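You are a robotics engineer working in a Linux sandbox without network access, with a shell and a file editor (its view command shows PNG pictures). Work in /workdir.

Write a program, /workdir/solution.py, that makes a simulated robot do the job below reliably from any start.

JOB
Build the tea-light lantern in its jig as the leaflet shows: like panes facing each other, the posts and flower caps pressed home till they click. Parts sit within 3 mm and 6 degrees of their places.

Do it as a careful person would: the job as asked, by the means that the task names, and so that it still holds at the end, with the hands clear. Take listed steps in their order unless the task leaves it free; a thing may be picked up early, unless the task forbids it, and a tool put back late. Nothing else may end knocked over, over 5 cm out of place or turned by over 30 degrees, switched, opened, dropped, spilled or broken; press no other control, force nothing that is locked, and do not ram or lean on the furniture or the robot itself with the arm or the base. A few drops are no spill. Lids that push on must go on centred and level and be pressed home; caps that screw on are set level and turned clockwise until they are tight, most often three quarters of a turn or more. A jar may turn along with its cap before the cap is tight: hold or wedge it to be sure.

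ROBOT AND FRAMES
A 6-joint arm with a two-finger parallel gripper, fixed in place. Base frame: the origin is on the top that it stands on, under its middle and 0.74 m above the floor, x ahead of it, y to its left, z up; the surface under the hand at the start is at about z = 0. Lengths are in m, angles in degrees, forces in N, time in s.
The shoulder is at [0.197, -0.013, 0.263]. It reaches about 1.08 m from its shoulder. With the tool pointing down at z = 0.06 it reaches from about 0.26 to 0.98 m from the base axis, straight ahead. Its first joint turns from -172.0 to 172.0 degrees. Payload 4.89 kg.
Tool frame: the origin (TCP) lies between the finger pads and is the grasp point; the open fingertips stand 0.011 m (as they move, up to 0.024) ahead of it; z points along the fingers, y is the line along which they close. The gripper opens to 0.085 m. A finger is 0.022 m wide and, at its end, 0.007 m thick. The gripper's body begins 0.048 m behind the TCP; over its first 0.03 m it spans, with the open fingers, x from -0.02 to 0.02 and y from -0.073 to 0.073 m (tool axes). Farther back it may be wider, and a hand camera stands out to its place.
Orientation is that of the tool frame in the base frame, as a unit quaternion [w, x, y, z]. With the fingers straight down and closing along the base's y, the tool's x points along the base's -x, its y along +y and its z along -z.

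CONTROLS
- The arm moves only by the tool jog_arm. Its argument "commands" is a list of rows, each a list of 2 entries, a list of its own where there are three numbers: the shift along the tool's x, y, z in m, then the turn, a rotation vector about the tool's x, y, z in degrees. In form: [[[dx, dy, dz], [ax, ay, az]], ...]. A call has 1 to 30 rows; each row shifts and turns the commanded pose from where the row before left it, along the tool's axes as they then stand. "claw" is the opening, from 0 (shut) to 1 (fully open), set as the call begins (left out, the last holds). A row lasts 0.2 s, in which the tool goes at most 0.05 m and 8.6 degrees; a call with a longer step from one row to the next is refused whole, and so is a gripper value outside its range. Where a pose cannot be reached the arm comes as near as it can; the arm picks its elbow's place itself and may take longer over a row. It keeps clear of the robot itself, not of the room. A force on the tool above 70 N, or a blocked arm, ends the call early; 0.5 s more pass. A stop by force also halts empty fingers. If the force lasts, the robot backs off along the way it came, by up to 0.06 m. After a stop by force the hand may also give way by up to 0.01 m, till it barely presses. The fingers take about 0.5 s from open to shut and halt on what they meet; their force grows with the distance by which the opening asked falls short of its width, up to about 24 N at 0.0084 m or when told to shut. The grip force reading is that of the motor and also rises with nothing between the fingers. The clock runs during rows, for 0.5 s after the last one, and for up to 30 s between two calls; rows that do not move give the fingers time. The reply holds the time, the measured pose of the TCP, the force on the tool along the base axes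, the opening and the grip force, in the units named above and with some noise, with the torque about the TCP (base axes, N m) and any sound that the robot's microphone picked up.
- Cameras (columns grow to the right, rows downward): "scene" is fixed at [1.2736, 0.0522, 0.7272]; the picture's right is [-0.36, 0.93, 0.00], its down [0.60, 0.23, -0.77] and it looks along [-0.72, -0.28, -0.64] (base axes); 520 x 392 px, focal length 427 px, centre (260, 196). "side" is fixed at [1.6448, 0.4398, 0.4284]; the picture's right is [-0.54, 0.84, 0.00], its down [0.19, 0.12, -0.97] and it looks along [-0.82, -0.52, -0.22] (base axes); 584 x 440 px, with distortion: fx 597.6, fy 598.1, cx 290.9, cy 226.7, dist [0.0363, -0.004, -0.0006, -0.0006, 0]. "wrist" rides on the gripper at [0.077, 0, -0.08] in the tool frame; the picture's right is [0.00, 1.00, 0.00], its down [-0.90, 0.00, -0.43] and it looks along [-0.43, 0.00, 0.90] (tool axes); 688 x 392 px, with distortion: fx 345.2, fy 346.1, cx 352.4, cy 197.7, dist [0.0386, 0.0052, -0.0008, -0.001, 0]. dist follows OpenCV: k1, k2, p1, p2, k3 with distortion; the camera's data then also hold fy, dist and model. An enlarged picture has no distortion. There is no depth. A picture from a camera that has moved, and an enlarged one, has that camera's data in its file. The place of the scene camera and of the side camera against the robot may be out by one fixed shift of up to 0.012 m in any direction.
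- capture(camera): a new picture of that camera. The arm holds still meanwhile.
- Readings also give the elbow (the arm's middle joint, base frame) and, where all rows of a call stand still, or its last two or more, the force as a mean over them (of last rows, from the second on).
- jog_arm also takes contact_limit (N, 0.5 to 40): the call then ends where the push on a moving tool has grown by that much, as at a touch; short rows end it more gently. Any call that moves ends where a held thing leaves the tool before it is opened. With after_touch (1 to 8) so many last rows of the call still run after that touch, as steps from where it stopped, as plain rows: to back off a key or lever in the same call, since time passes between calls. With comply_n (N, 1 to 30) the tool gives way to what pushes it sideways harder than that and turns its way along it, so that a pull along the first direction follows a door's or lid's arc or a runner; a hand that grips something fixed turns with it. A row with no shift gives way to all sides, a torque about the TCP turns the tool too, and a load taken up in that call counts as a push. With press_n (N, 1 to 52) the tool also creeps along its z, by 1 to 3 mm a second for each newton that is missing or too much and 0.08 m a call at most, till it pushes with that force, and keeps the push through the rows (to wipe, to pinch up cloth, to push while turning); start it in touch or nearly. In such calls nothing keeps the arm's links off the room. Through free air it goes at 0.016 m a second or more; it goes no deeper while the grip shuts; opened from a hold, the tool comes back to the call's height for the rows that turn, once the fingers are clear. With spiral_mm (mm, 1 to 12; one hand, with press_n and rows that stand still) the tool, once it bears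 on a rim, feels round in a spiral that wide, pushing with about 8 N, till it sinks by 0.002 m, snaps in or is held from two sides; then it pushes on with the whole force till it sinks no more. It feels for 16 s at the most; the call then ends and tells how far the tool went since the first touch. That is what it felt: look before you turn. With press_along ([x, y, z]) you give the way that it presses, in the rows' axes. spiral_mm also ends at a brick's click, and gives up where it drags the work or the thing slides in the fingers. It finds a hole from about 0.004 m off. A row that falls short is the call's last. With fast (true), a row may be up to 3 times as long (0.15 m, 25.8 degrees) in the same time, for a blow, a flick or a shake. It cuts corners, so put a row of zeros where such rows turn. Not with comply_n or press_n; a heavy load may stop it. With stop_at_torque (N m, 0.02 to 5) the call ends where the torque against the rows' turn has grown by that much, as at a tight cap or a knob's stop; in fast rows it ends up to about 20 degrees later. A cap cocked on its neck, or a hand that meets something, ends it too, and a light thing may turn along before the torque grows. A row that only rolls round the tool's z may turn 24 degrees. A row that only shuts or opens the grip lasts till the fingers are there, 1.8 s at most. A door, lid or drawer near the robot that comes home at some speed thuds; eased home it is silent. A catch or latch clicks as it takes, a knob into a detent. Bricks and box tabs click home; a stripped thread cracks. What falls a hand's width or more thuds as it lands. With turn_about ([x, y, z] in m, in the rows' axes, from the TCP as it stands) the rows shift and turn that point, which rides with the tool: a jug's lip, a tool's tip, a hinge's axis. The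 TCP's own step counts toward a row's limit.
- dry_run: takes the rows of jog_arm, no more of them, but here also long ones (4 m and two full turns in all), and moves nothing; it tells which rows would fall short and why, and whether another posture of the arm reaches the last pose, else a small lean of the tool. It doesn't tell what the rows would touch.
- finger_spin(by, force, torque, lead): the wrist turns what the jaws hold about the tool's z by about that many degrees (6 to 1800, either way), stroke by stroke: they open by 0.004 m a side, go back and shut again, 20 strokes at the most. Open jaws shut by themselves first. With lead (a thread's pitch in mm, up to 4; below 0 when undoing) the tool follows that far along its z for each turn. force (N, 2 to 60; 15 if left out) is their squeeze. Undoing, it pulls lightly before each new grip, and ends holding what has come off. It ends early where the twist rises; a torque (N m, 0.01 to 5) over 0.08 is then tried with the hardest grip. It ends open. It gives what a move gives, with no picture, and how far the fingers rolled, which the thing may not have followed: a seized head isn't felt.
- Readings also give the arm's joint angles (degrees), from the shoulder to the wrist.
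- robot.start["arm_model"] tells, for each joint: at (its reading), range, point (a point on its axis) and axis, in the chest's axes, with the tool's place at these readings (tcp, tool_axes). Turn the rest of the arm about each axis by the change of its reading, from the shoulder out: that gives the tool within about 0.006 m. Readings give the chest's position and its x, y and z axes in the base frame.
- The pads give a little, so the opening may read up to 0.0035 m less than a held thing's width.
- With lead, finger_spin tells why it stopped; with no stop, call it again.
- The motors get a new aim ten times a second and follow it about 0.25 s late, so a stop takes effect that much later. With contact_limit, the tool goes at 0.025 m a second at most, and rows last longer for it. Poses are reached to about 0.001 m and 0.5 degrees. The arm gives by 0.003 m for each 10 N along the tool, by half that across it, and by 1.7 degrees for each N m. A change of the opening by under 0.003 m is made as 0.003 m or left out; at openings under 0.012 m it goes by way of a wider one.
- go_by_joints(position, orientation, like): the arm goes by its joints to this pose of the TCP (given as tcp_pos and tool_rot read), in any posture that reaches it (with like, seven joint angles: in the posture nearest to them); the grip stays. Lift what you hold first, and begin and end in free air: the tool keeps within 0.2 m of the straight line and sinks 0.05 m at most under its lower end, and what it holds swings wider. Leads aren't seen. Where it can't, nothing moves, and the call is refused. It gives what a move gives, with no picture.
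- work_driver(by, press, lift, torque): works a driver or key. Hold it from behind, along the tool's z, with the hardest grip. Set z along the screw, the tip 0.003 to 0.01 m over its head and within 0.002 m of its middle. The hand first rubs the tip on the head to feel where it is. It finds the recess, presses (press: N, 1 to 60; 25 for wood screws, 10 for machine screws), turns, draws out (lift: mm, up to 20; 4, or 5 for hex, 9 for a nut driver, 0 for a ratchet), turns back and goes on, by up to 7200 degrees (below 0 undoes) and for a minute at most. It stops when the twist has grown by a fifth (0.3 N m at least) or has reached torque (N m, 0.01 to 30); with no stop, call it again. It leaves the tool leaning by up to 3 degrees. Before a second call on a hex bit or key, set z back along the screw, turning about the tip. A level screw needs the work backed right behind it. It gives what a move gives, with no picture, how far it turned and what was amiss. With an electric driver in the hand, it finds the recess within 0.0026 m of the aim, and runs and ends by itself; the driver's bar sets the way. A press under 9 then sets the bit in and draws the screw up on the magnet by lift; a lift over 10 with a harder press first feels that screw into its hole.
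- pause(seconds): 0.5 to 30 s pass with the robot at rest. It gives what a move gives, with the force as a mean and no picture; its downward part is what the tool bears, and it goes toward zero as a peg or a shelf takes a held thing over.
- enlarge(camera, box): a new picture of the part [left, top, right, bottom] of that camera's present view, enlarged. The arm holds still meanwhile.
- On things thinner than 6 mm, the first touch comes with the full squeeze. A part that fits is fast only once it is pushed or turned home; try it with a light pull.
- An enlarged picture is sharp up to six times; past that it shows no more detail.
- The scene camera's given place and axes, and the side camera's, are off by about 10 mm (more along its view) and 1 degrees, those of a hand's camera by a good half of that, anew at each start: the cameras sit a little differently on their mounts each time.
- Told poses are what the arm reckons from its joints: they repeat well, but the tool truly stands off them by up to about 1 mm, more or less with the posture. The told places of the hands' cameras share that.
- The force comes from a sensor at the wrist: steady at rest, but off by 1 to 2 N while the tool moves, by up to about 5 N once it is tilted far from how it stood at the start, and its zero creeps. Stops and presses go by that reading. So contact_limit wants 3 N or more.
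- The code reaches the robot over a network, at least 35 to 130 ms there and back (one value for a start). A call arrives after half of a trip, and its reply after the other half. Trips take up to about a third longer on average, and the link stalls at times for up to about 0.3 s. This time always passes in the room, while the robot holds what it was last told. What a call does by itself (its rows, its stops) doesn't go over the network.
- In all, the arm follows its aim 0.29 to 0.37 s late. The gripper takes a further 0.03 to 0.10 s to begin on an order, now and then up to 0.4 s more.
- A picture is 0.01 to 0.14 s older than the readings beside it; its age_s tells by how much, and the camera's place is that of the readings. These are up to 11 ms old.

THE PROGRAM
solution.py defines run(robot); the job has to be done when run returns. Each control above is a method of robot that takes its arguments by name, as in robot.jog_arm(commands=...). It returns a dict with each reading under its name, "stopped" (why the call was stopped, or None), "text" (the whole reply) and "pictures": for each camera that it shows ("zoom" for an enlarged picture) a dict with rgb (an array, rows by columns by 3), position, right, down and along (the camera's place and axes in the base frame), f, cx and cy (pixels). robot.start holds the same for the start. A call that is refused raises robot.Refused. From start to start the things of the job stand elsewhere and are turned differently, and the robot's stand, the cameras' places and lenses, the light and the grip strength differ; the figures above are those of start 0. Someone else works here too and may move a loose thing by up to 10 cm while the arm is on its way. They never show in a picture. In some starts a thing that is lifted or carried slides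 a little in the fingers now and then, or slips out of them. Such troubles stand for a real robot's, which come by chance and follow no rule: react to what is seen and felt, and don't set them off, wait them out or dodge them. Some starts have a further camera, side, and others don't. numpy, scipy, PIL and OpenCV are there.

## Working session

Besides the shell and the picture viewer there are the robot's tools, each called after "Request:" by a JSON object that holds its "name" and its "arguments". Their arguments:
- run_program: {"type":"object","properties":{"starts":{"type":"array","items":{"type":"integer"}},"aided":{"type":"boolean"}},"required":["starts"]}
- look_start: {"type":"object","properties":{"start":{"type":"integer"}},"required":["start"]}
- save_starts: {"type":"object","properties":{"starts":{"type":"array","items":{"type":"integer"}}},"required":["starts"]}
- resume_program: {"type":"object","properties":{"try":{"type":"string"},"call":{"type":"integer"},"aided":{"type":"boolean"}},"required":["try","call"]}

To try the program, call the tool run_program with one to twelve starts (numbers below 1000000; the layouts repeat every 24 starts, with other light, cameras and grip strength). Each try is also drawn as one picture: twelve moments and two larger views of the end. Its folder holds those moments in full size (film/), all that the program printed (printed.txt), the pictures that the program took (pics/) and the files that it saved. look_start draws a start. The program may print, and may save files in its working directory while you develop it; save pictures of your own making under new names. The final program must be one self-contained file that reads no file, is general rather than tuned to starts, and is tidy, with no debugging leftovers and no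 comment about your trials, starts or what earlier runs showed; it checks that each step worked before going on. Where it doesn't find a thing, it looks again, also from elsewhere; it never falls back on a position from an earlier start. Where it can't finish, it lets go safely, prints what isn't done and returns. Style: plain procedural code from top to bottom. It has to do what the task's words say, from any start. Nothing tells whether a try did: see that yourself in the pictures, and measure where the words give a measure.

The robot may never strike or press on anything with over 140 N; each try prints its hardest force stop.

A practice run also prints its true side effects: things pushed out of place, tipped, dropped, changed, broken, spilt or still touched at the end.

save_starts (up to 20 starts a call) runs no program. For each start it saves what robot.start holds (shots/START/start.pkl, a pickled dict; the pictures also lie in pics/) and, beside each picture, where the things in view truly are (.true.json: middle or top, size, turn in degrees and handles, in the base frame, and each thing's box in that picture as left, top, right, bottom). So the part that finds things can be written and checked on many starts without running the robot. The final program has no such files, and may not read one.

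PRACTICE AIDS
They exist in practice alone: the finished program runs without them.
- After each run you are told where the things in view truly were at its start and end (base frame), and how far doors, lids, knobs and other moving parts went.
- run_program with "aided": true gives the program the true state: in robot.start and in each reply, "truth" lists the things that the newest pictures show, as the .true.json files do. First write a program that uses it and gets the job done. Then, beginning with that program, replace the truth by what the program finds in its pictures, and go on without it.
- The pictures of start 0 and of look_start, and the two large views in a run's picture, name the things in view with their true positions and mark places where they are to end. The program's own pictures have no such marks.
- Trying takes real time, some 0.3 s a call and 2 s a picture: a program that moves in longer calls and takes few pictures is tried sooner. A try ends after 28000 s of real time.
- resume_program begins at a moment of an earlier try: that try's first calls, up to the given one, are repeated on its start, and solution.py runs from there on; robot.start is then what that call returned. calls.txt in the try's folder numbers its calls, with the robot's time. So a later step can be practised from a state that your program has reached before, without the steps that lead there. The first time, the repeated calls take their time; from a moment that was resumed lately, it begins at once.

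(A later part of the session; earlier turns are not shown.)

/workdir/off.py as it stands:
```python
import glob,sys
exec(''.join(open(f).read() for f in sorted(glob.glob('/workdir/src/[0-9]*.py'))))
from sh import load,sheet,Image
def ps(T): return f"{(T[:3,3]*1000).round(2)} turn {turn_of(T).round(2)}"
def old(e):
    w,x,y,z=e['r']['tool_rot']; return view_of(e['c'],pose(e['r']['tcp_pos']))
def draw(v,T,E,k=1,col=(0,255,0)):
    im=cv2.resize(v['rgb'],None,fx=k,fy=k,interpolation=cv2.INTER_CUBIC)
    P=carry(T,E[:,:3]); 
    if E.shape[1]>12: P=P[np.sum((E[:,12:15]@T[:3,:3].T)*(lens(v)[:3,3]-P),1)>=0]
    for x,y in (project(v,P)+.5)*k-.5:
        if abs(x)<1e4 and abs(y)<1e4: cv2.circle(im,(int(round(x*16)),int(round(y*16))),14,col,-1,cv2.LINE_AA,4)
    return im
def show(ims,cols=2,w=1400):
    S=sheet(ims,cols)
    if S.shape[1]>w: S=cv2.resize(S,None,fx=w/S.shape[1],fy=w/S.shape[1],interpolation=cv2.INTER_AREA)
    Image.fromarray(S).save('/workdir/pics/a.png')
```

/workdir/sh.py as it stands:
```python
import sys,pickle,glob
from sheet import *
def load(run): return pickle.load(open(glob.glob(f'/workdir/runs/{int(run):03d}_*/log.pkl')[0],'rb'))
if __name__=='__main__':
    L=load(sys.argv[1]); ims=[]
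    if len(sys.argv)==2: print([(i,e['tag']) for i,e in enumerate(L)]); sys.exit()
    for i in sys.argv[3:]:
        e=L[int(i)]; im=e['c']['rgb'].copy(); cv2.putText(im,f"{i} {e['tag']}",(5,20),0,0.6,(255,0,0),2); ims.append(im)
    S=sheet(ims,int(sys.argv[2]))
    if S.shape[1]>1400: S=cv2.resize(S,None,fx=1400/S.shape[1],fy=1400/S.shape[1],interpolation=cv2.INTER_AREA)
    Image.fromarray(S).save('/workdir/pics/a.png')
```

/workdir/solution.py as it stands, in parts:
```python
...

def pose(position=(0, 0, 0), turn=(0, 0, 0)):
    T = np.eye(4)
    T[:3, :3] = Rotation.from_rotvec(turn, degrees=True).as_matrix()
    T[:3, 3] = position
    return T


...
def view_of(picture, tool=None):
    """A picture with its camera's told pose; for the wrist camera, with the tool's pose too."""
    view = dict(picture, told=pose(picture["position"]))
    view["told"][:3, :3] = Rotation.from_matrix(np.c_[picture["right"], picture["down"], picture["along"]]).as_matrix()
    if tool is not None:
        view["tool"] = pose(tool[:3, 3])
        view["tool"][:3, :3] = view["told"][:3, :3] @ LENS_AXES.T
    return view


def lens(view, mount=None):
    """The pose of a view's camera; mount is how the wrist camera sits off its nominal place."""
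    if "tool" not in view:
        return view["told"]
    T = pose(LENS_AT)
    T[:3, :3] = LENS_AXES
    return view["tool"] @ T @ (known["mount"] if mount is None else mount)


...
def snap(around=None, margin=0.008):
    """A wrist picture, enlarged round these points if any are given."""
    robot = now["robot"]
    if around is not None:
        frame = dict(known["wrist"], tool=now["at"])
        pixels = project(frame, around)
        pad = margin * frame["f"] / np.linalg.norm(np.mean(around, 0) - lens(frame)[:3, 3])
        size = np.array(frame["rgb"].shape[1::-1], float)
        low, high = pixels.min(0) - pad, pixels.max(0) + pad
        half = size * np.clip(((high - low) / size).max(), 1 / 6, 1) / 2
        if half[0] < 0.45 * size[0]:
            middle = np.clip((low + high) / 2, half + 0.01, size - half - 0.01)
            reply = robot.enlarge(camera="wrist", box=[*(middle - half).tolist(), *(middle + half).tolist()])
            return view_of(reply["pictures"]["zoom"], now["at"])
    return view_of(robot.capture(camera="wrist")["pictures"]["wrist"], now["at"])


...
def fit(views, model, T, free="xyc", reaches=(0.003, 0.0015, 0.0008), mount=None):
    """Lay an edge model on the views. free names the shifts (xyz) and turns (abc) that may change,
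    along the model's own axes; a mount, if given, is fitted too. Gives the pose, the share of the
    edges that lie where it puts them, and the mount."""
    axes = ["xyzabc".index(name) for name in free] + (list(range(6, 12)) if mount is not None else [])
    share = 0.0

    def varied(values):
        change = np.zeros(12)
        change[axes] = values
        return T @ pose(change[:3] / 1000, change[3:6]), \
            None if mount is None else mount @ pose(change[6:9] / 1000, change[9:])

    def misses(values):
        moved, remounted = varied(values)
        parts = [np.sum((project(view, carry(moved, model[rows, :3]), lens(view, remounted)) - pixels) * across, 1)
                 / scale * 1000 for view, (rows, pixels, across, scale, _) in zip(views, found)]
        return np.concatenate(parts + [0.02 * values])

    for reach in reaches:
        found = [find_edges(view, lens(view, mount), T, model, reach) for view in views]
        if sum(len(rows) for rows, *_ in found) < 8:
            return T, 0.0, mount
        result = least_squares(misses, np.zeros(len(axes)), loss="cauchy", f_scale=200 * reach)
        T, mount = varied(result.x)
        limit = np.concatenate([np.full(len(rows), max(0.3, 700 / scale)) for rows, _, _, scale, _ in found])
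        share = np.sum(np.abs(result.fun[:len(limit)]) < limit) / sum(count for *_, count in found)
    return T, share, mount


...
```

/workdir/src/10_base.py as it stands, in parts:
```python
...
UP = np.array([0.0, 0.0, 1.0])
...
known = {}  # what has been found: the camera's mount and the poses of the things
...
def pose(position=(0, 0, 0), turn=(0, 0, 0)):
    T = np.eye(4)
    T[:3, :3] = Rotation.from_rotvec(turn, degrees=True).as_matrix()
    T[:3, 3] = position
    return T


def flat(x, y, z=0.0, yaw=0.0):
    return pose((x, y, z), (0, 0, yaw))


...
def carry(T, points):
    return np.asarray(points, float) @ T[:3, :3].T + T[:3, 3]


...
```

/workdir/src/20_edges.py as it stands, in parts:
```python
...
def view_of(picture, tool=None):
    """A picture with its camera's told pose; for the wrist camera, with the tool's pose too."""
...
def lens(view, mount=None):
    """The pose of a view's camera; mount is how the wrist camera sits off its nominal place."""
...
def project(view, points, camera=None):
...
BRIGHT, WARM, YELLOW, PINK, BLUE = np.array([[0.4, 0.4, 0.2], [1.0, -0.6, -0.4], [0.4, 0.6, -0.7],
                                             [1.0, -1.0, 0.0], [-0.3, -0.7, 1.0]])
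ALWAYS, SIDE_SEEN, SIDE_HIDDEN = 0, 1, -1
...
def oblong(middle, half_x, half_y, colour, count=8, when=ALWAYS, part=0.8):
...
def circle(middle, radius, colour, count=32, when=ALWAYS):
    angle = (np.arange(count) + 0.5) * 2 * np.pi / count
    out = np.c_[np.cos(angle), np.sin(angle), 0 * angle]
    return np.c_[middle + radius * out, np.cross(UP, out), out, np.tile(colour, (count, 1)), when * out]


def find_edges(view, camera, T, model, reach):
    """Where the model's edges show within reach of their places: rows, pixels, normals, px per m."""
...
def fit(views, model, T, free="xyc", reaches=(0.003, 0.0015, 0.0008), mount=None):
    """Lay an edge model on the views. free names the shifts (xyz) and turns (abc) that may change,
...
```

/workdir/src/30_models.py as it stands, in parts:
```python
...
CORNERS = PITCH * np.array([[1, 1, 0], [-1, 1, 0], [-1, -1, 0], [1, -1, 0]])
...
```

View /workdir/pics/a.png

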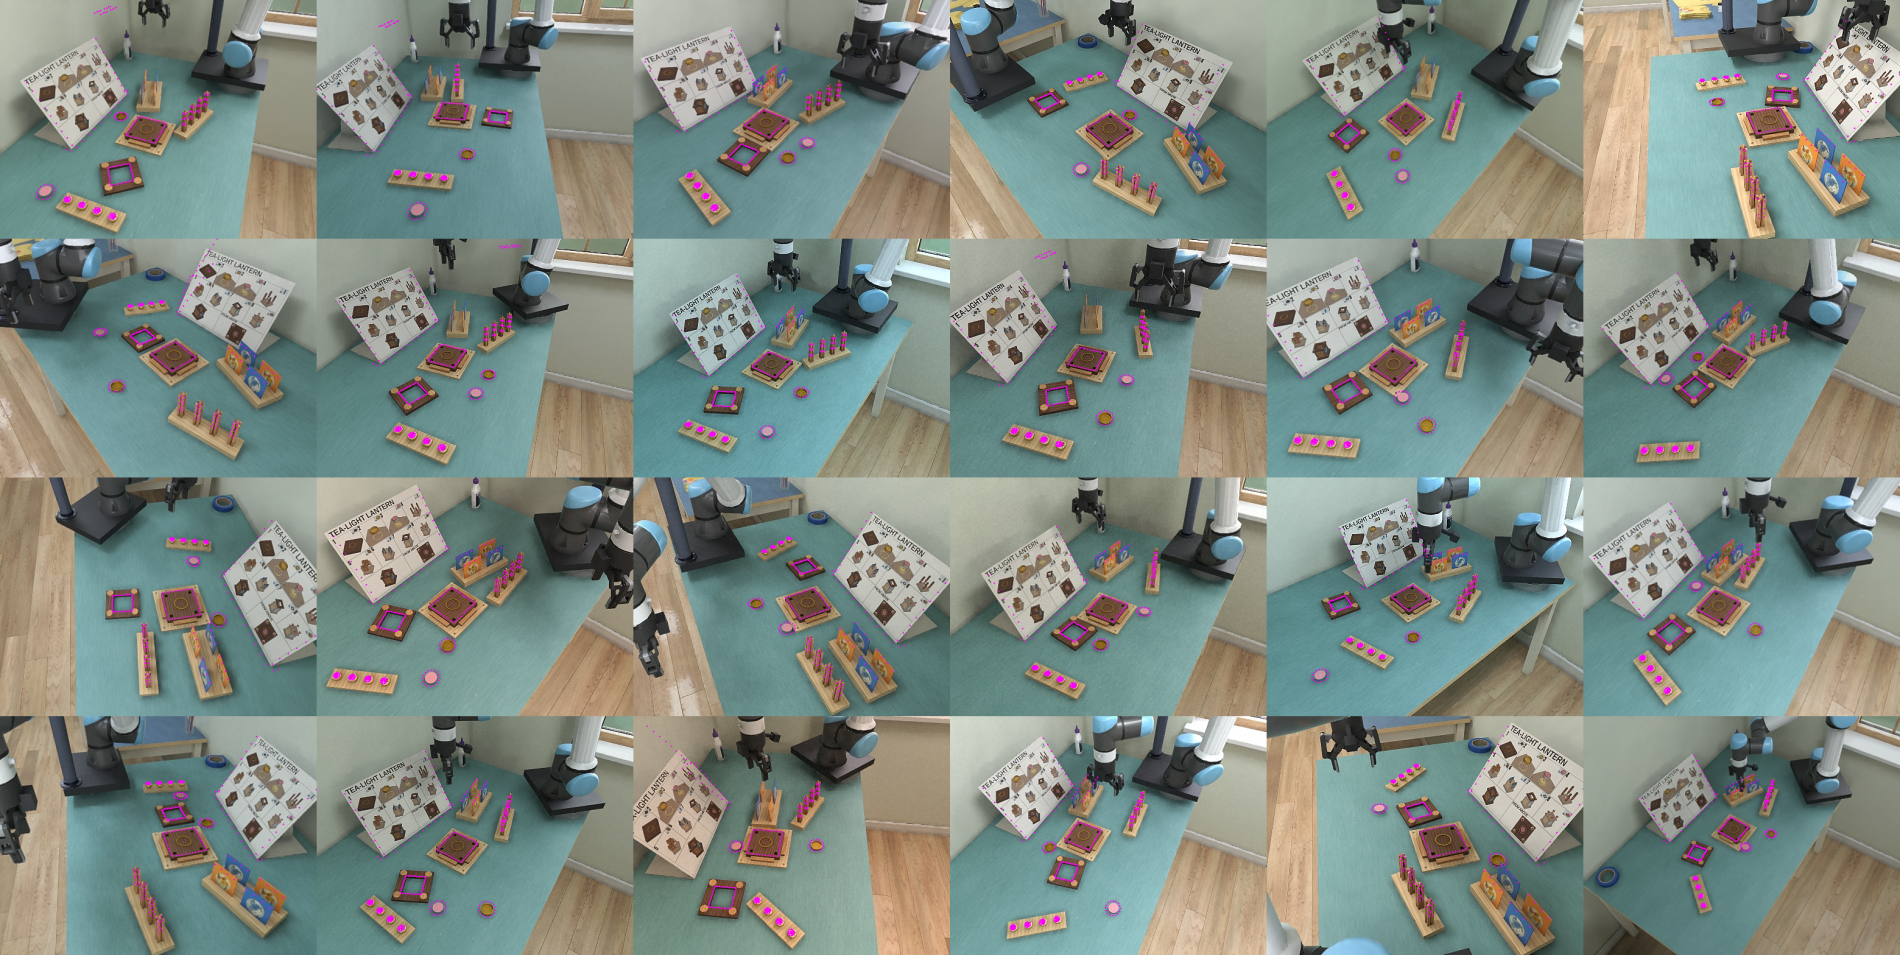

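```bash
cd /workdir; cat > t8.py <<'E'
from off import *
import pickle
d=pickle.load(open('shots/2/start.pkl','rb')); v=view_of(d['pictures']['scene'])
def back(v,u,z):
    r=least_squares(lambda p:project(v,np.r_[p,z])-u,[.4,-.1]); return r.x.round(4)
for u in [(843,300),(1167,403),(1228,293),(895,228),(965,232)]: print(back(v,np.array(u)/2.6,.1))
for u,z in [((220,556),0),((35,250),.265),((415,113),.265),((105,482),0),((615,222),0)]: print(back(v,np.array(u)/2.6,z))
L=load(13); known['mount']=L[0]['mount']; V=[L[i]['c'] for i in (0,1,2,3)]
R=flat(.715,-.258,0,3)
ANY=np.zeros(3)
def roof(a,b,h): return np.vstack([oblong(h*UP,a,a,-(TEAL),10,SIDE_HIDDEN),oblong(0*UP,a,a,-TEAL,10,SIDE_SEEN),oblong(h*UP,b,b,TEAL,10,SIDE_SEEN),oblong(0*UP,b,b,TEAL,10,SIDE_HIDDEN)])
TEAL=np.array([-1,.6,.4])
for a,b,h in [(.066,.034,.012),(.066,.035,.012),(.066,.034,.013),(.066,.035,.013),(.066,.034,.011),(.066,.0345,.012)]:
    T,s,_=fit(V,roof(a,b,h),R,'xyc'); print(a,b,h,ps(T),round(s,2))
T,s,_=fit(V,roof(.066,.034,.012),R,'xyc')
for r in (.0122,.0125,.0128,.013):
  for z in (.0195,.020,.021):
    E=np.vstack([circle(c+z*UP,r,BRIGHT,24,SIDE_HIDDEN) for c in CORNERS]); T2,s,_=fit(V,E,T,'xyc'); print(r,z,ps(T2),round(s,2))
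L=load(14); v=L[0]['c']; print(len(L))
E
python3 t8.py
```

```text
[ 0.1278 -0.2153]
[0.1426 0.1384]
[-0.1234  0.1383]
[-0.0748 -0.2446]
[-0.1115 -0.1677]
[ 0.7292 -0.5573]
[ 0.7145 -0.7129]
[ 0.2864 -0.676 ]
[ 0.7182 -0.7493]
[-0.0763 -0.6768]
0.066 0.034 0.012 [ 714.56 -258.02    0.  ] turn [0.   0.   3.22] 0.28
0.066 0.035 0.012 [ 714.57 -257.99    0.  ] turn [0.   0.   3.23] 0.23
0.066 0.034 0.013 [ 714.35 -258.17    0.  ] turn [0.  0.  3.2] 0.26
0.066 0.035 0.013 [ 714.35 -258.23    0.  ] turn [0.   0.   3.15] 0.25
0.066 0.034 0.011 [ 714.66 -258.09    0.  ] turn [0.   0.   3.14] 0.33
0.066 0.0345 0.012 [ 714.57 -258.06    0.  ] turn [0.   0.   3.21] 0.25
0.0122 0.0195 [ 714.32 -258.22    0.  ] turn [0.   0.   3.09] 0.45
0.0122 0.02 [ 714.48 -257.87    0.  ] turn [0.   0.   3.04] 0.45
0.0122 0.021 [ 714.86 -257.33    0.  ] turn [0. 0. 3.] 0.61
0.0125 0.0195 [ 714.58 -257.94    0.  ] turn [0.   0.   3.11] 0.55
0.0125 0.02 [ 714.77 -257.64    0.  ] turn [0.   0.   3.12] 0.69
0.0125 0.021 [ 714.81 -257.51    0.  ] turn [0.  0.  3.3] 0.47
0.0128 0.0195 [ 714.71 -257.71    0.  ] turn [0.  0.  3.2] 0.78
0.0128 0.02 [ 714.8  -257.58    0.  ] turn [0.   0.   3.28] 0.66
0.0128 0.021 [ 714.96 -257.3     0.  ] turn [0.   0.   3.44] 0.36
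0.013 0.0195 [ 714.87 -257.6     0.  ] turn [0.   0.   3.21] 0.64
0.013 0.02 [ 714.96 -257.32    0.  ] turn [0.   0.   3.26] 0.49
0.013 0.021 [ 715.15 -257.04    0.  ] turn [0.   0.   3.41] 0.31
18
```

```bash
cd /workdir; cat >> off.py <<'E'
def dims(V,make,p0,T,free='xyc',reaches=(.002,.001,.0007)):
    p=np.array(p0,float); ax=['xyzabc'.index(c) for c in free]
    for reach in reaches:
        F=[find_edges(v,lens(v),T,make(*p),reach) for v in V]
        def mv(x):
            c=np.zeros(6); c[ax]=x[:len(ax)]; return T@pose(c[:3]/1000,c[3:]),p+x[len(ax):]/1000
        def f(x):
            M,q=mv(x); E=make(*q)
            return np.concatenate([np.sum((project(v,carry(M,E[r,:3]))-px)*a,1)/sc*1000 for v,(r,px,a,sc,_) in zip(V,F)]+[.01*x])
        r=least_squares(f,np.zeros(len(ax)+len(p)),loss='cauchy',f_scale=.2); T,p=mv(r.x)
    return T,(p*1000).round(2),np.mean(abs(r.fun)<.3).round(2)
E
cat > t8.py <<'E'
from off import *
L=load(13); known['mount']=L[0]['mount']; V=[L[i]['c'] for i in (0,1,2,3)]
R=flat(.715,-.258,0,3)
TEAL=np.array([-1,.6,.4])
def roof(a,b,h,h2): return np.vstack([oblong(h*UP,a,a,-(TEAL),10,SIDE_HIDDEN),oblong(0*UP,a,a,-TEAL,10,SIDE_SEEN),oblong(h2*UP,b,b,TEAL,10,SIDE_SEEN),oblong(0*UP,b,b,TEAL,10,SIDE_HIDDEN)])
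T,p,s=dims(V,roof,(.066,.034,.012,.012),R); print(ps(T),p,s)
def studs(r,z,r2,z2): return np.vstack([circle(c+z*UP,r,BRIGHT,24,SIDE_HIDDEN) for c in CORNERS]+[circle(c+z2*UP,r2,BRIGHT,24,SIDE_SEEN) for c in CORNERS])
T2,p2,s=dims(V,studs,(.0128,.0195,.0115,.021),T); print(ps(T2),p2,s)
E=np.vstack([roof(*p/1000),studs(*p2/1000)])
show([draw(v,T,E) for v in V])
E
python3 t8.py
```

```text
[ 714.76 -257.83    0.  ] turn [0.   0.   3.22] [65.75 36.2  11.91 12.4 ] 0.84
[ 714.72 -257.73    0.  ] turn [0.   0.   3.18] [12.78 19.54 12.89 19.51] 0.9
```

View /workdir/pics/a.png

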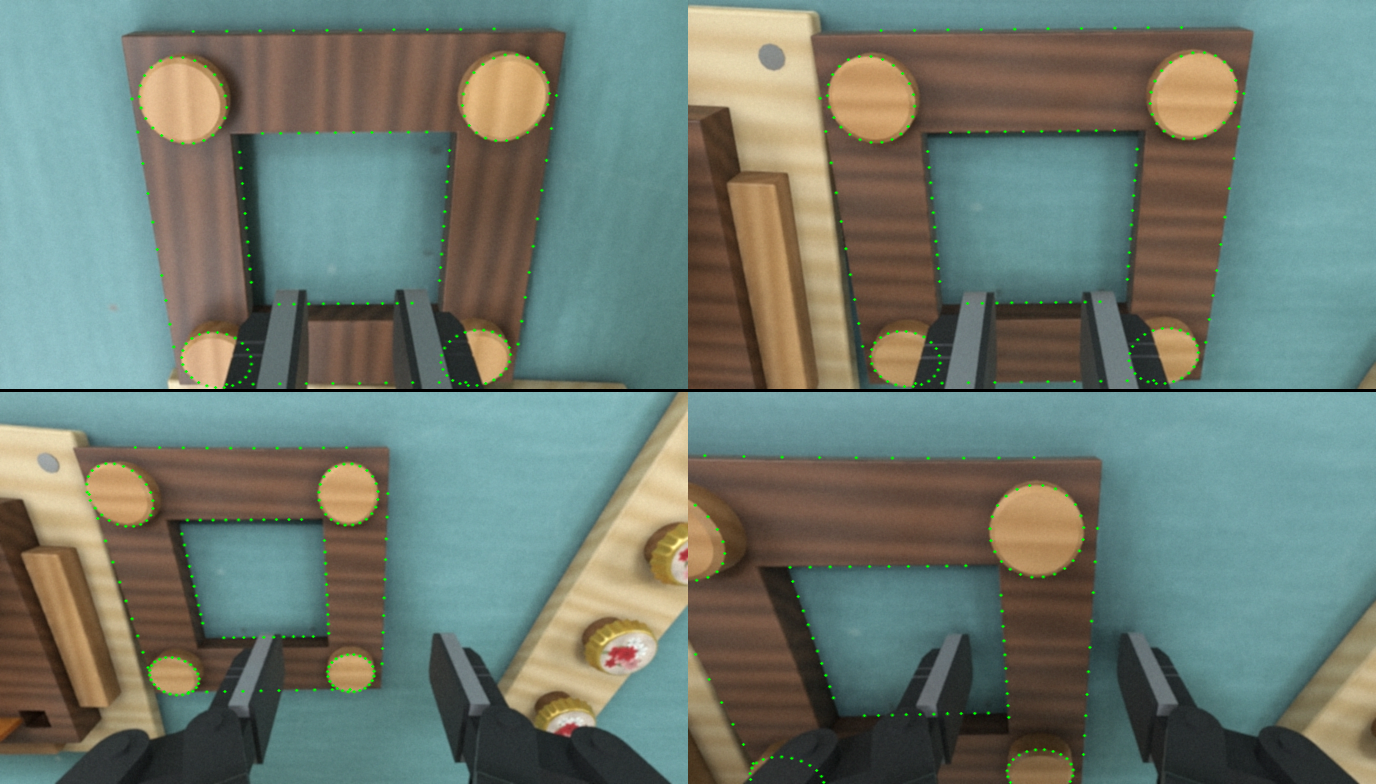

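```bash
cd /workdir; cp -r src src_v0; rm src/35_looks.py
cat > src/10_base.py <<'E'
"""Build the tea-light lantern: cup, tea light, posts, panes, roof frame and flower caps.

Things are found by their colours, measured by their edges with the wrist camera, measured again
in the hand, set in by feel, and looked at once more. Lengths are in m, angles in degrees.
"""
import cv2
import numpy as np
from scipy.ndimage import gaussian_filter1d
from scipy.optimize import least_squares
from scipy.spatial.transform import Rotation

UP = np.array([0.0, 0.0, 1.0])

# The arm: first joint's axis, shoulder height, link lengths and wrist offsets.
AXIS, SHOULDER_Z = np.array([0.06, 0.0, 0.0]), 0.263
UPPER_ARM, FOREARM, SIDE_OFFSET, WRIST_LINK, TOOL_LENGTH = 0.425, 0.392, 0.134, 0.100, 0.242
FULL_OPENING = 0.0852

# The wrist camera's nominal place, and its right, down and along axes, in the tool frame.
LENS_AT = np.array([0.077, 0.0, -0.079])
LENS_AXES = Rotation.from_matrix(np.array([[0, 1, 0], [-0.9028, 0, -0.43], [-0.43, 0, 0.9028]]).T).as_matrix()

now = {}      # the robot, its last readings, the pose that it was last told to take, and what it holds
known = {}    # the poses of the things that have been found
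seen_in = {}  # the wrist picture in which each of them was last found
waiting = {}  # for each kind of part, the places in its stand that are still filled
built = []    # the parts that are set in: kind and pose in the foot's frame


class Trouble(Exception):
    """A step has not worked."""


# ---------------------------------------------------------------- poses (4 x 4 matrices)

def pose(position=(0, 0, 0), turn=(0, 0, 0)):
    T = np.eye(4)
    T[:3, :3] = Rotation.from_rotvec(turn, degrees=True).as_matrix()
    T[:3, 3] = position
    return T


def spin(yaw):
    return pose(turn=yaw * UP)


def shifted(T, shift):
    moved = T.copy()
    moved[:3, 3] += shift
    return moved


def raised(T, height):
    return shifted(T, height * UP)


def inverse(T):
    return np.linalg.inv(T)


def carry(T, points):
    return np.asarray(points, float) @ T[:3, :3].T + T[:3, 3]


def turn_of(T):
    return Rotation.from_matrix(T[:3, :3]).as_rotvec(degrees=True)


def gap(A, B):
    return np.linalg.norm(A[:3, 3] - B[:3, 3])


def angle_between(A, B):
    return np.linalg.norm(turn_of(inverse(A) @ B))


def wrap(angle):
    return (angle + 180) % 360 - 180


def hand(position, heading, tilt=0.0):
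    """Fingers down, the camera facing the heading, then the fingertips swung that way by tilt."""
    return pose(position, heading * UP) @ pose(turn=(0, 180 - tilt, 0))


def grid(*axes):
    return np.stack(np.meshgrid(*axes, indexing="ij"), -1).reshape(-1, len(axes)).astype(float)


def copies(points, places):
    return (np.reshape(places, (-1, 1, 3)) + points).reshape(-1, 3)


# ---------------------------------------------------------------- moving the tool

def read(reply):
    w, x, y, z = reply["tool_rot"]
    now["at"] = pose(reply["tcp_pos"], Rotation.from_quat([x, y, z, w]).as_rotvec(degrees=True))
    now["width"] = reply["gripper_width"]
    now["clicked"] = now.get("clicked") or any(word in str(reply.get("heard")) for word in ("snap", "click"))
    return reply


def line(A, B, step=0.045):
    turn = turn_of(inverse(A) @ B)
    count = int(max(1, np.ceil(gap(A, B) / step), np.ceil(np.linalg.norm(turn) / 8.3)))
    return [shifted(A @ pose(turn=turn * k), (B - A)[:3, 3] * k) for k in np.arange(1, count + 1) / count]


def move(*poses, step=0.045, rest=0, opening=None, **options):
    """Take the tool through these poses, then stand still for some rows. Tells if it was stopped."""
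    rows, last = [], now["aim"]
    for goal in poses:
        for T in line(last, goal, step):
            change, last = inverse(last) @ T, T
            rows.append([change[:3, 3].tolist(), turn_of(change).tolist()])
    rows += [[[0, 0, 0], [0, 0, 0]]] * rest
    if opening is not None:
        options["claw"] = min(1.0, opening / FULL_OPENING)
    for first in range(0, len(rows), 30):
        stopped = read(now["robot"].jog_arm(commands=rows[first:first + 30], **options))["stopped"]
        if stopped:
            break
    on_aim = not stopped and gap(last, now["at"]) < 0.0008 and angle_between(last, now["at"]) < 0.5
    now["aim"] = last if on_aim else now["at"]
    if now["load"] and opening is None and ("left the tool" in str(stopped) or now["width"] < 0.001):
        now["load"] = None
        raise Trouble("the part slipped out of the fingers")
    return bool(stopped)


def fingertip(opening):
    """How far the fingertips stand ahead of the TCP at an opening."""
    return np.interp(opening, [0, 0.02, 0.032, 0.047, 0.06, 0.072, 0.085],
                     [0.0238, 0.0237, 0.023, 0.0215, 0.019, 0.016, 0.011])
E
cat > src/20_edges.py <<'E'


# ---------------------------------------------------------------- pictures

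def view_of(picture, tool=None):
    """A picture with its camera's told pose; for the wrist camera, with the tool's pose too."""
    view = dict(picture, told=pose(picture["position"]))
    view["told"][:3, :3] = Rotation.from_matrix(np.c_[picture["right"], picture["down"], picture["along"]]).as_matrix()
    if tool is not None:
        view["tool"] = pose(tool[:3, 3])
        view["tool"][:3, :3] = view["told"][:3, :3] @ LENS_AXES.T
    return view


def lens(view, mount=None):
    """The pose of a view's camera; mount is how the wrist camera sits off its nominal place."""
    if "tool" not in view:
        return view["told"]
    T = pose(LENS_AT)
    T[:3, :3] = LENS_AXES
    return view["tool"] @ T @ (now["mount"] if mount is None else mount)


def project(view, points, camera=None):
    d = carry(inverse(lens(view) if camera is None else camera), points)
    depth = np.maximum(d[..., 2], 1e-3)
    x, y = d[..., 0] / depth, d[..., 1] / depth
    if "dist" in view:
        k1, k2, p1, p2, k3 = view["dist"]
        r = np.minimum(x * x + y * y, 4.0)
        g = 1 + r * (k1 + r * (k2 + r * k3))
        x, y = x * g + 2 * p1 * x * y + p2 * (r + 2 * x * x), y * g + p1 * (r + 2 * y * y) + 2 * p2 * x * y
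    return np.stack([view["f"] * x + view["cx"] - 0.5, view.get("fy", view["f"]) * y + view["cy"] - 0.5], -1)


def in_picture(view, pixels):
    return np.all((pixels > 3) & (pixels < np.array(view["rgb"].shape[1::-1]) - 4), -1)


def snap(around=None, margin=0.008):
    """A wrist picture, enlarged round these points if any are given."""
    robot = now["robot"]
    if around is not None:
        frame = dict(now["frame"], tool=now["at"])
        pixels = project(frame, around)
        pad = margin * frame["f"] / np.linalg.norm(np.mean(around, 0) - lens(frame)[:3, 3])
        size = np.array(frame["rgb"].shape[1::-1], float)
        low, high = pixels.min(0) - pad, pixels.max(0) + pad
        half = size * np.clip(((high - low) / size).max(), 1 / 6, 1) / 2
        if half[0] < 0.45 * size[0]:
            middle = np.clip((low + high) / 2, half + 0.01, size - half - 0.01)
            reply = robot.enlarge(camera="wrist", box=[*(middle - half).tolist(), *(middle + half).tolist()])
            return view_of(reply["pictures"]["zoom"], now["at"])
    now["frame"] = robot.capture(camera="wrist")["pictures"]["wrist"]
    return view_of(now["frame"], now["at"])


# ---------------------------------------------------------------- measuring things by their edges
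# A row of an edge model is a point on an edge, the edge's direction, the way out across it, a
# direction that must face the camera (or zeros), and the colour that falls off on the way out.

BRIGHT, WARM, YELLOW, PINK, ANY = np.array([[0.4, 0.4, 0.2], [1.0, -0.6, -0.4], [0.4, 0.6, -0.7], [1.0, -1.0, 0.0], [0, 0, 0]])
ALWAYS, SIDE_SEEN, SIDE_HIDDEN = 0, 1, -1


def edge(start, end, out, colour, count=8, facing=(0, 0, 0)):
    start, end = np.array([start, end], float)
    along = (end - start) / np.linalg.norm(end - start)
    points = start + np.outer((np.arange(count) + 0.5) / count, end - start)
    return np.c_[points, np.tile(np.r_[along, out, facing, colour], (count, 1))]


def oblong(middle, half_x, half_y, colour, count=8, when=ALWAYS, part=0.8):
    rows = []
    for out in np.array([[1, 0, 0], [0, 1, 0], [-1, 0, 0], [0, -1, 0]]):
        centre = middle + out * [half_x, half_y, 0]
        reach = np.cross(UP, out) * [half_x, half_y, 0] * part
        rows.append(edge(centre - reach, centre + reach, out, colour, count, when * out))
    return np.vstack(rows)


def circle(middle, radius, colour, count=32, when=ALWAYS):
    angle = (np.arange(count) + 0.5) * 2 * np.pi / count
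    out = np.c_[np.cos(angle), np.sin(angle), 0 * angle]
    return np.c_[middle + radius * out, np.cross(UP, out), out, when * out, np.tile(colour, (count, 1))]


def placed(T, model):
    turned = (model[:, 3:12].reshape(-1, 3) @ T[:3, :3].T).reshape(-1, 9)
    return np.c_[carry(T, model[:, :3]), turned, model[:, 12:]]


def find_edges(view, camera, model, reach):
    """Where a model's edges show within reach of their places: the rows found, their pixels and
    normals, the pixels per m, and how many rows ought to show."""
    points = model[:, :3]
    sight = camera[:3, 3] - points
    pixels = project(view, points, camera)
    along = project(view, points + 1e-4 * model[:, 3:6], camera) - pixels
    along /= np.linalg.norm(along, axis=1, keepdims=True) + 1e-12
    across = along[:, ::-1] * [1, -1]
    outside = project(view, points + 1e-4 * model[:, 6:9], camera) - pixels
    across *= np.where(np.sum(across * outside, 1, keepdims=True) < 0, -1, 1)
    scale = view["f"] / np.median(np.abs(sight @ camera[:3, 2]))
    width = np.clip(reach * scale, 2.0, 60.0)
    steps = np.arange(-width - 2, width + 2.01, 0.5)
    image, rows = view["rgb"].astype(np.float32), np.arange(len(model))
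    profile = np.mean([cv2.remap(image, np.float32((pixels + k * along)[:, None] + steps[:, None] * across[:, None]),
                                 None, cv2.INTER_LINEAR, borderMode=cv2.BORDER_REPLICATE) for k in range(-2, 3)], 0)
    fall = -2 * gaussian_filter1d(profile, 2.0, axis=1, order=1)
    slope = np.where(model[:, 12:].any(1)[:, None], np.sum(fall * model[:, None, 12:], 2), 0.6 * np.linalg.norm(fall, axis=2))
    best = (slope * (1 - 0.4 * (steps / width) ** 2))[:, 4:-4].argmax(1) + 4
    for _ in range(2):
        before, peak, after = (slope[rows, best + k] for k in (-1, 0, 1))
        best = np.clip(best + (after > peak) - (before > peak), 1, len(steps) - 2)
    before, peak, after = (slope[rows, best + k] for k in (-1, 0, 1))
    offset = steps[best] + 0.25 * (before - after) / np.minimum(before - 2 * peak + after, -1e-6)
    due = (np.sum(model[:, 9:12] * sight, 1) >= 0) & in_picture(view, pixels)
    rows = rows[due & (peak > 1.5) & (peak >= before) & (peak >= after)]
    return rows, (pixels + offset[:, None] * across)[rows], across[rows], scale, due.sum()


def fit(views, model, T, free="xyc", reaches=(0.002, 0.001, 0.0007), mount=None):
    """Lay an edge model on the views. free names the shifts (xyz) and turns (abc) that may change,
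    along the model's own axes; a mount, if given, is fitted too. Gives the pose, the share of the
    edges that lie where it puts them, and the mount."""
    axes = ["xyzabc".index(name) for name in free] + (list(range(6, 12)) if mount is not None else [])
    share = 0.0

    def varied(values):
        change = np.zeros(12)
        change[axes] = values
        return T @ pose(change[:3] / 1000, change[3:6]), \
            None if mount is None else mount @ pose(change[6:9] / 1000, change[9:])

    def misses(values):
        moved, remounted = varied(values)
        parts = [np.sum((project(view, carry(moved, model[rows, :3]), lens(view, remounted)) - pixels) * across, 1)
                 / scale * 1000 for view, (rows, pixels, across, scale, _) in zip(views, found)]
        return np.concatenate(parts + [0.02 * values])

    for reach in reaches:
        found = [find_edges(view, lens(view, mount), placed(T, model), reach) for view in views]
        if sum(len(rows) for rows, *_ in found) < 8:
            return T, 0.0, mount
        result = least_squares(misses, np.zeros(len(axes)), loss="cauchy", f_scale=200 * reach, xtol=1e-3, ftol=1e-4)
        T, mount = varied(result.x)
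        limit = np.concatenate([np.full(len(rows), max(0.25, 600 / scale)) for rows, _, _, scale, _ in found])
        share = np.sum(np.abs(result.fun[:len(limit)]) < limit) / sum(count for *_, count in found)
    return T, share, mount


def measure(model, T, free, offsets=((0, 0, 0),)):
    """Take a close picture and fit a model to it, starting from each offset: pose and share."""
    view = snap(carry(T, model[:, :3]), 0.004 + np.abs(offsets).max())
    return max((fit([view], model, T @ pose(offset), free)[:2] for offset in offsets), key=lambda result: result[1])
E
cat > src/25_search.py <<'E'


# ---------------------------------------------------------------- finding things by their colours
# A colour is the mean and spread of log red/green, log blue/green and log brightness, each taken
# against the table's own. A look is a list of patches: the colours that some points may show.

COLOURS = {"table": ((0.00, 0.00, 0.00), (0.10, 0.08, 0.35)), "dark": ((0.57, -0.22, -0.50), (0.10, 0.08, 0.28)),
           "wood": ((0.44, -0.29, 0.15), (0.07, 0.09, 0.25)), "post": ((0.58, -0.39, -0.15), (0.07, 0.09, 0.35)),
           "brass": ((0.56, -1.00, -0.35), (0.11, 0.28, 0.55)), "pink": ((0.66, 0.09, 0.27), (0.13, 0.07, 0.30)),
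           "orange": ((0.82, -0.70, -0.05), (0.12, 0.20, 0.35)), "blue": ((-0.10, 0.45, -0.25), (0.16, 0.17, 0.40)),
           "white": ((0.31, 0.00, 0.35), (0.06, 0.06, 0.25)), "red": ((1.20, 0.10, -0.20), (0.30, 0.14, 0.45))}


def colour_maps(view):
    """For each colour, how surely each pixel shows it. The panes' colours are spread, as they show edge-on."""
    if "maps" not in view:
        red, green, blue = np.moveaxis(np.log(cv2.GaussianBlur(view["rgb"].astype(np.float32), (0, 0), 0.6) + 10), 2, 0)
        shade = np.stack([red - green, blue - green, (red + green + blue) / 3], -1)
        table = (shade[..., 0] < -0.12) & (np.abs(shade[..., 1]) < 0.18)
        shade -= np.median(shade[table], 0) if table.mean() > 0.02 else (-0.3, 0.0, 4.9)
        odds = {name: (1 + np.sum(((shade - mean) / spread) ** 2, -1) / 6) ** -4.5
                for name, (mean, spread) in COLOURS.items()}
        total = sum(odds.values()) + 0.003
        view["maps"] = {name: cv2.dilate(np.float32(odds[name] / total), np.ones((5, 5) if name in ("orange", "blue") else (1, 1)))
                        for name in odds}
    return view["maps"]


def likeness(view, look, places):
    """How well a thing at each of these places (x, y, yaw) would match the view, from 0 to 1."""
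    maps, camera = colour_maps(view), lens(view)
    score = np.ones(len(places))
    for colours, points in look:
        alive = np.flatnonzero(score > 0.02)
        spots = np.exp(1j * np.radians(places[alive, 2:])) * (points[:, 0] + 1j * points[:, 1])
        world = np.stack([spots.real + places[alive, :1], spots.imag + places[alive, 1:2], 0 * spots.real + points[:, 2]], -1)
        chance = np.pad(np.minimum(1, sum(maps[name] for name in colours.split())), 1, constant_values=0.2)
        pixels = np.clip(np.rint(project(view, world, camera)) + 1, 0, np.array(chance.shape[::-1]) - 1).astype(int)
        shown = np.zeros(len(places))
        shown[alive] = chance[pixels[..., 1], pixels[..., 0]].mean(1)
        score *= shown
    return score ** (1 / len(look))


def search(view, look, period, near, radius, step=0.008):
    """The best match of a look within a radius of a point: its pose and its likeness."""
    across = np.arange(-radius, radius + step / 2, step)
    spots = grid(near[0] + across, near[1] + across, [0])
    colours, points = look[0]
    spots = spots[likeness(view, [(colours, points[:1])], spots) > 0.3]
    places = copies(grid([0], [0], np.arange(0, period or 1, 10)), spots)
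    if not len(places):
        return np.eye(4), 0.0
    rough = likeness(view, [(colours, points[::1 + len(points) // 12]) for colours, points in look], places)
    places = places[np.argsort(-rough)[:100]]
    for keep, shrink in ((12, 2), (4, 4), (2, 8), (1, 16)):
        places = places[np.argsort(-likeness(view, look, places))[:keep]]
        moves = grid([-1, 0, 1], [-1, 0, 1], [-1, 0, 1] if period else [0]) * [step, step, 10] / shrink
        places = copies(np.vstack([moves, 2 * moves]), places)
    scores = likeness(view, look, places)
    x, y, yaw = places[scores >= scores.max() - 0.002].mean(0)
    return pose((x, y, 0), yaw * UP), scores.max()


def ring(radius, z, count=16):
    return circle(z * UP, radius, ANY, count)[:, :3]


def disc(radius, z):
    return np.vstack([z * UP, ring(radius / 2, z, 7), ring(radius, z)])


def outline(half_x, half_y, z):
    return oblong(z * UP, half_x, half_y, ANY, 11, part=1.0)[:, :3]
E
cat > src/30_models.py <<'E'


# ---------------------------------------------------------------- the parts
# A part's frame lies in the middle of its underside, a post's at its shoulder. The frames of the
# foot, the stands and the leaflet lie on the table, the leaflet's under its lower edge.

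FOOT_TOP, PITCH, POST_HEIGHT, PEG_TIP = 0.027, 0.048, 0.098, 0.107
CORNERS = PITCH * np.array([[1, 1, 0], [-1, 1, 0], [-1, -1, 0], [1, -1, 0]])
SHEET = pose(turn=(63.2, 0, 0))

RING_EDGES = np.vstack([circle(0.0312 * UP, 0.0229, -YELLOW), circle(0.0312 * UP, 0.0271, YELLOW)])
SOCKET_EDGES = oblong(FOOT_TOP * UP, 0.0061, 0.0061, -BRIGHT, 5)
CUP_EDGES = np.vstack([circle(0.011 * UP, 0.0225, YELLOW, 48), circle(0.011 * UP, 0.0207, -BRIGHT, 32)])
LIGHT_EDGES = circle(0.016 * UP, 0.0184, PINK, 48)
CAP_EDGES = circle(0.006 * UP, 0.0126, (0, -0.5, 1), 40)
RIB_EDGES = np.vstack([oblong(corner * 0.0064 / PITCH + POST_HEIGHT * UP, 0.00255, 0.00255, ANY, 3, part=0.7) for corner in CORNERS])
POST_FACE = np.vstack([rows for side in (-1, 1) for rows in (
    edge((0.009, side * 0.009, 0.003), (0.009, side * 0.009, 0.09), (0, side, 0), ANY, 12, (1, 0, 0)),
    edge((0.009, side * 0.0022, 0.003), (0.009, side * 0.0022, 0.085), (0, -side, 0), BRIGHT, 8, (1, 0, 0)),
    edge((0.009, side * 0.0066, 0), (0.009, side * 0.0082, 0), -UP, ANY, 8, (1, 0, 0)))])
POST_EDGES = np.vstack([RIB_EDGES] + [placed(spin(yaw), POST_FACE) for yaw in range(0, 360, 90)])
PANE_END = np.vstack([edge((0.0425, side * 0.0015, 0.025), (0.0425, side * 0.0015, 0.094), (0, side, 0), ANY, 10, (1, 0, 0))
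                      for side in (-1, 1)] + [edge((0.0425, -0.0004, 0), (0.0425, 0.0004, 0), -UP, ANY, 6, (1, 0, 0))])
PANE_EDGES = np.vstack([placed(spin(yaw), rows) for yaw in (0, 180) for rows in (
    PANE_END, edge((-0.04, 0.0015, 0.096), (0.04, 0.0015, 0.096), (0, 1, 0), ANY, 14),
    edge((0.0425, -0.0006, 0.096), (0.0425, 0.0006, 0.096), (1, 0, 0), ANY, 6))])
ROOF_EDGES = np.vstack([oblong(0.012 * UP, 0.066, 0.066, ANY, 10, SIDE_HIDDEN), oblong(0 * UP, 0.066, 0.066, ANY, 10, SIDE_SEEN),
                        oblong(0.012 * UP, 0.036, 0.036, ANY, 10, SIDE_SEEN), oblong(0 * UP, 0.036, 0.036, ANY, 10, SIDE_HIDDEN)]
                       + [circle(corner + 0.0195 * UP, 0.0128, BRIGHT, 20) for corner in CORNERS])

# size: half length, half width, bottom and top.  turn: after how many degrees it fits again.
# width: between the pads.  sides: where along its y it may be held.  low: the fingertips' height on it.
# inset: how far up the pads its middle lies.  entry: how high over its seat it begins to go in.
# short: how far over its seat it may be let go.  lift: what clears its neighbours.
# play: how far off its seat it may look at the end.  press: the height of its top, if it has to click.
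PARTS = {
    "cup": dict(edges=CUP_EDGES, size=(0.0225, 0.0225, 0, 0.011), turn=15, width=0.045, sides=[0], low=0.0025, inset=0.005,
                entry=0.0042, short=0.003, lift=0.04, play=0.0013, press=None),
    "tea light": dict(edges=LIGHT_EDGES, size=(0.019, 0.019, 0, 0.016), turn=15, width=0.038, sides=[0], low=0.007, inset=0.005,
                      entry=0.009, short=0.005, lift=0.04, play=0.0028, press=None),
    "post": dict(edges=POST_EDGES, size=(0.009, 0.009, -0.012, PEG_TIP), turn=90, width=0.018, sides=[0], low=0.061, inset=0.02,
                 entry=0.012, short=0.004, lift=0.13, play=0.002, press=PEG_TIP),
    "pane": dict(edges=PANE_EDGES, size=(0.0425, 0.0015, 0, 0.096), turn=180, width=0.003, sides=[0], low=0.072, inset=0.014,
                 entry=PEG_TIP, short=0.008, lift=0.11, play=0.0025, press=None),
    "roof frame": dict(edges=ROOF_EDGES, size=(0.066, 0.066, 0, 0.021), turn=90, width=0.03, sides=[-0.051, 0.051], low=0.002,
                       inset=0.005, entry=0.009, short=0.004, lift=0.04, play=0.0018, press=None),
    "cap": dict(edges=CAP_EDGES, size=(0.016, 0.016, 0, 0.006), turn=15, width=0.031, sides=[0], low=-0.003, inset=0.005,
                entry=0.005, short=0.003, lift=0.03, play=0.002, press=0.006)}

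# The stands' half length, half width and height, and the places of the parts in them.
STANDS = {"post": (0.11, 0.03, 0.020), "pane": (0.115, 0.052, 0.026), "cap": (0.105, 0.03, 0.016)}
SLOTS = {"post": grid(0.055 * np.arange(-1.5, 2), [0], [0.020]), "pane": grid([-0.0575, 0.0575], [-0.0285, 0.0285], [0.006]),
         "cap": grid(0.052 * np.arange(-1.5, 2), [0], [0.023])}

# The leaflet's steps: kind of part, its colour if that matters, and its seat in the foot's frame.
STEPS = ([("cup", "", pose(FOOT_TOP * UP)), ("tea light", "", pose((FOOT_TOP + 0.002) * UP))]
         + [("post", "", pose(corner + FOOT_TOP * UP)) for corner in CORNERS]
         + [("pane", colour, spin(yaw) @ pose((0, PITCH, FOOT_TOP)))
            for colour, yaw in (("orange", 0), ("orange", 180), ("blue", 90), ("blue", 270))]
         + [("roof frame", "", pose((FOOT_TOP + POST_HEIGHT) * UP))]
         + [("cap", "", pose(corner + (FOOT_TOP + POST_HEIGHT + 0.016) * UP)) for corner in CORNERS])


def look_of(name):
    """The look of a thing or of its stand, and after how many degrees it looks the same again."""
    if name == "foot":
        return [("dark", np.vstack([disc(0.014, FOOT_TOP), outline(0.035, 0.035, FOOT_TOP)])),
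                ("dark", outline(0.062, 0.062, FOOT_TOP)), ("wood", outline(0.087, 0.087, 0.009)),
                ("table", outline(0.106, 0.106, 0.004))], 90
    if name == "leaflet":
        return [("white", carry(SHEET, grid([0, -0.2, -0.1, 0.1, 0.2], [0.004, 0.01], [0]))),
                ("white", carry(SHEET, grid(np.linspace(-0.2, 0.2, 9), np.linspace(0.01, 0.29, 7), [0]))),
                ("white", carry(SHEET, grid([-0.204, 0.204], np.linspace(0.01, 0.29, 9), [0]))),
                ("table wood", grid(np.linspace(-0.2, 0.2, 11), [-0.012], [0])),
                ("table", grid([-0.225, 0.225], [0, 0.02], [0]))], 360
    if name == "cup":
        return [("brass", disc(0.019, 0.008)), ("table wood", ring(0.029, 0.006))], 0
    if name == "tea light":
        return [("pink", disc(0.0155, 0.016)), ("table wood", ring(0.028, 0.010))], 0
    if name == "roof frame":
        return [("table", np.vstack([0.012 * UP, outline(0.027, 0.027, 0.008)])), ("dark", outline(0.04, 0.04, 0.012)),
                ("dark", outline(0.063, 0.063, 0.012)), ("wood post", copies(disc(0.009, 0.021), CORNERS)),
                ("table", outline(0.075, 0.075, 0.006))], 90
    half_x, half_y, top = STANDS[name]
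    colours, points = {"post": ("post dark", grid([-0.005, 0.005], [-0.005, 0.005], [0.035, 0.065, 0.09])),
                       "pane": ("orange blue", grid([-0.038, 0.038], [0], [0.03, 0.05, 0.07, 0.09])),
                       "cap": ("white red pink", disc(0.009, 0.006))}[name]
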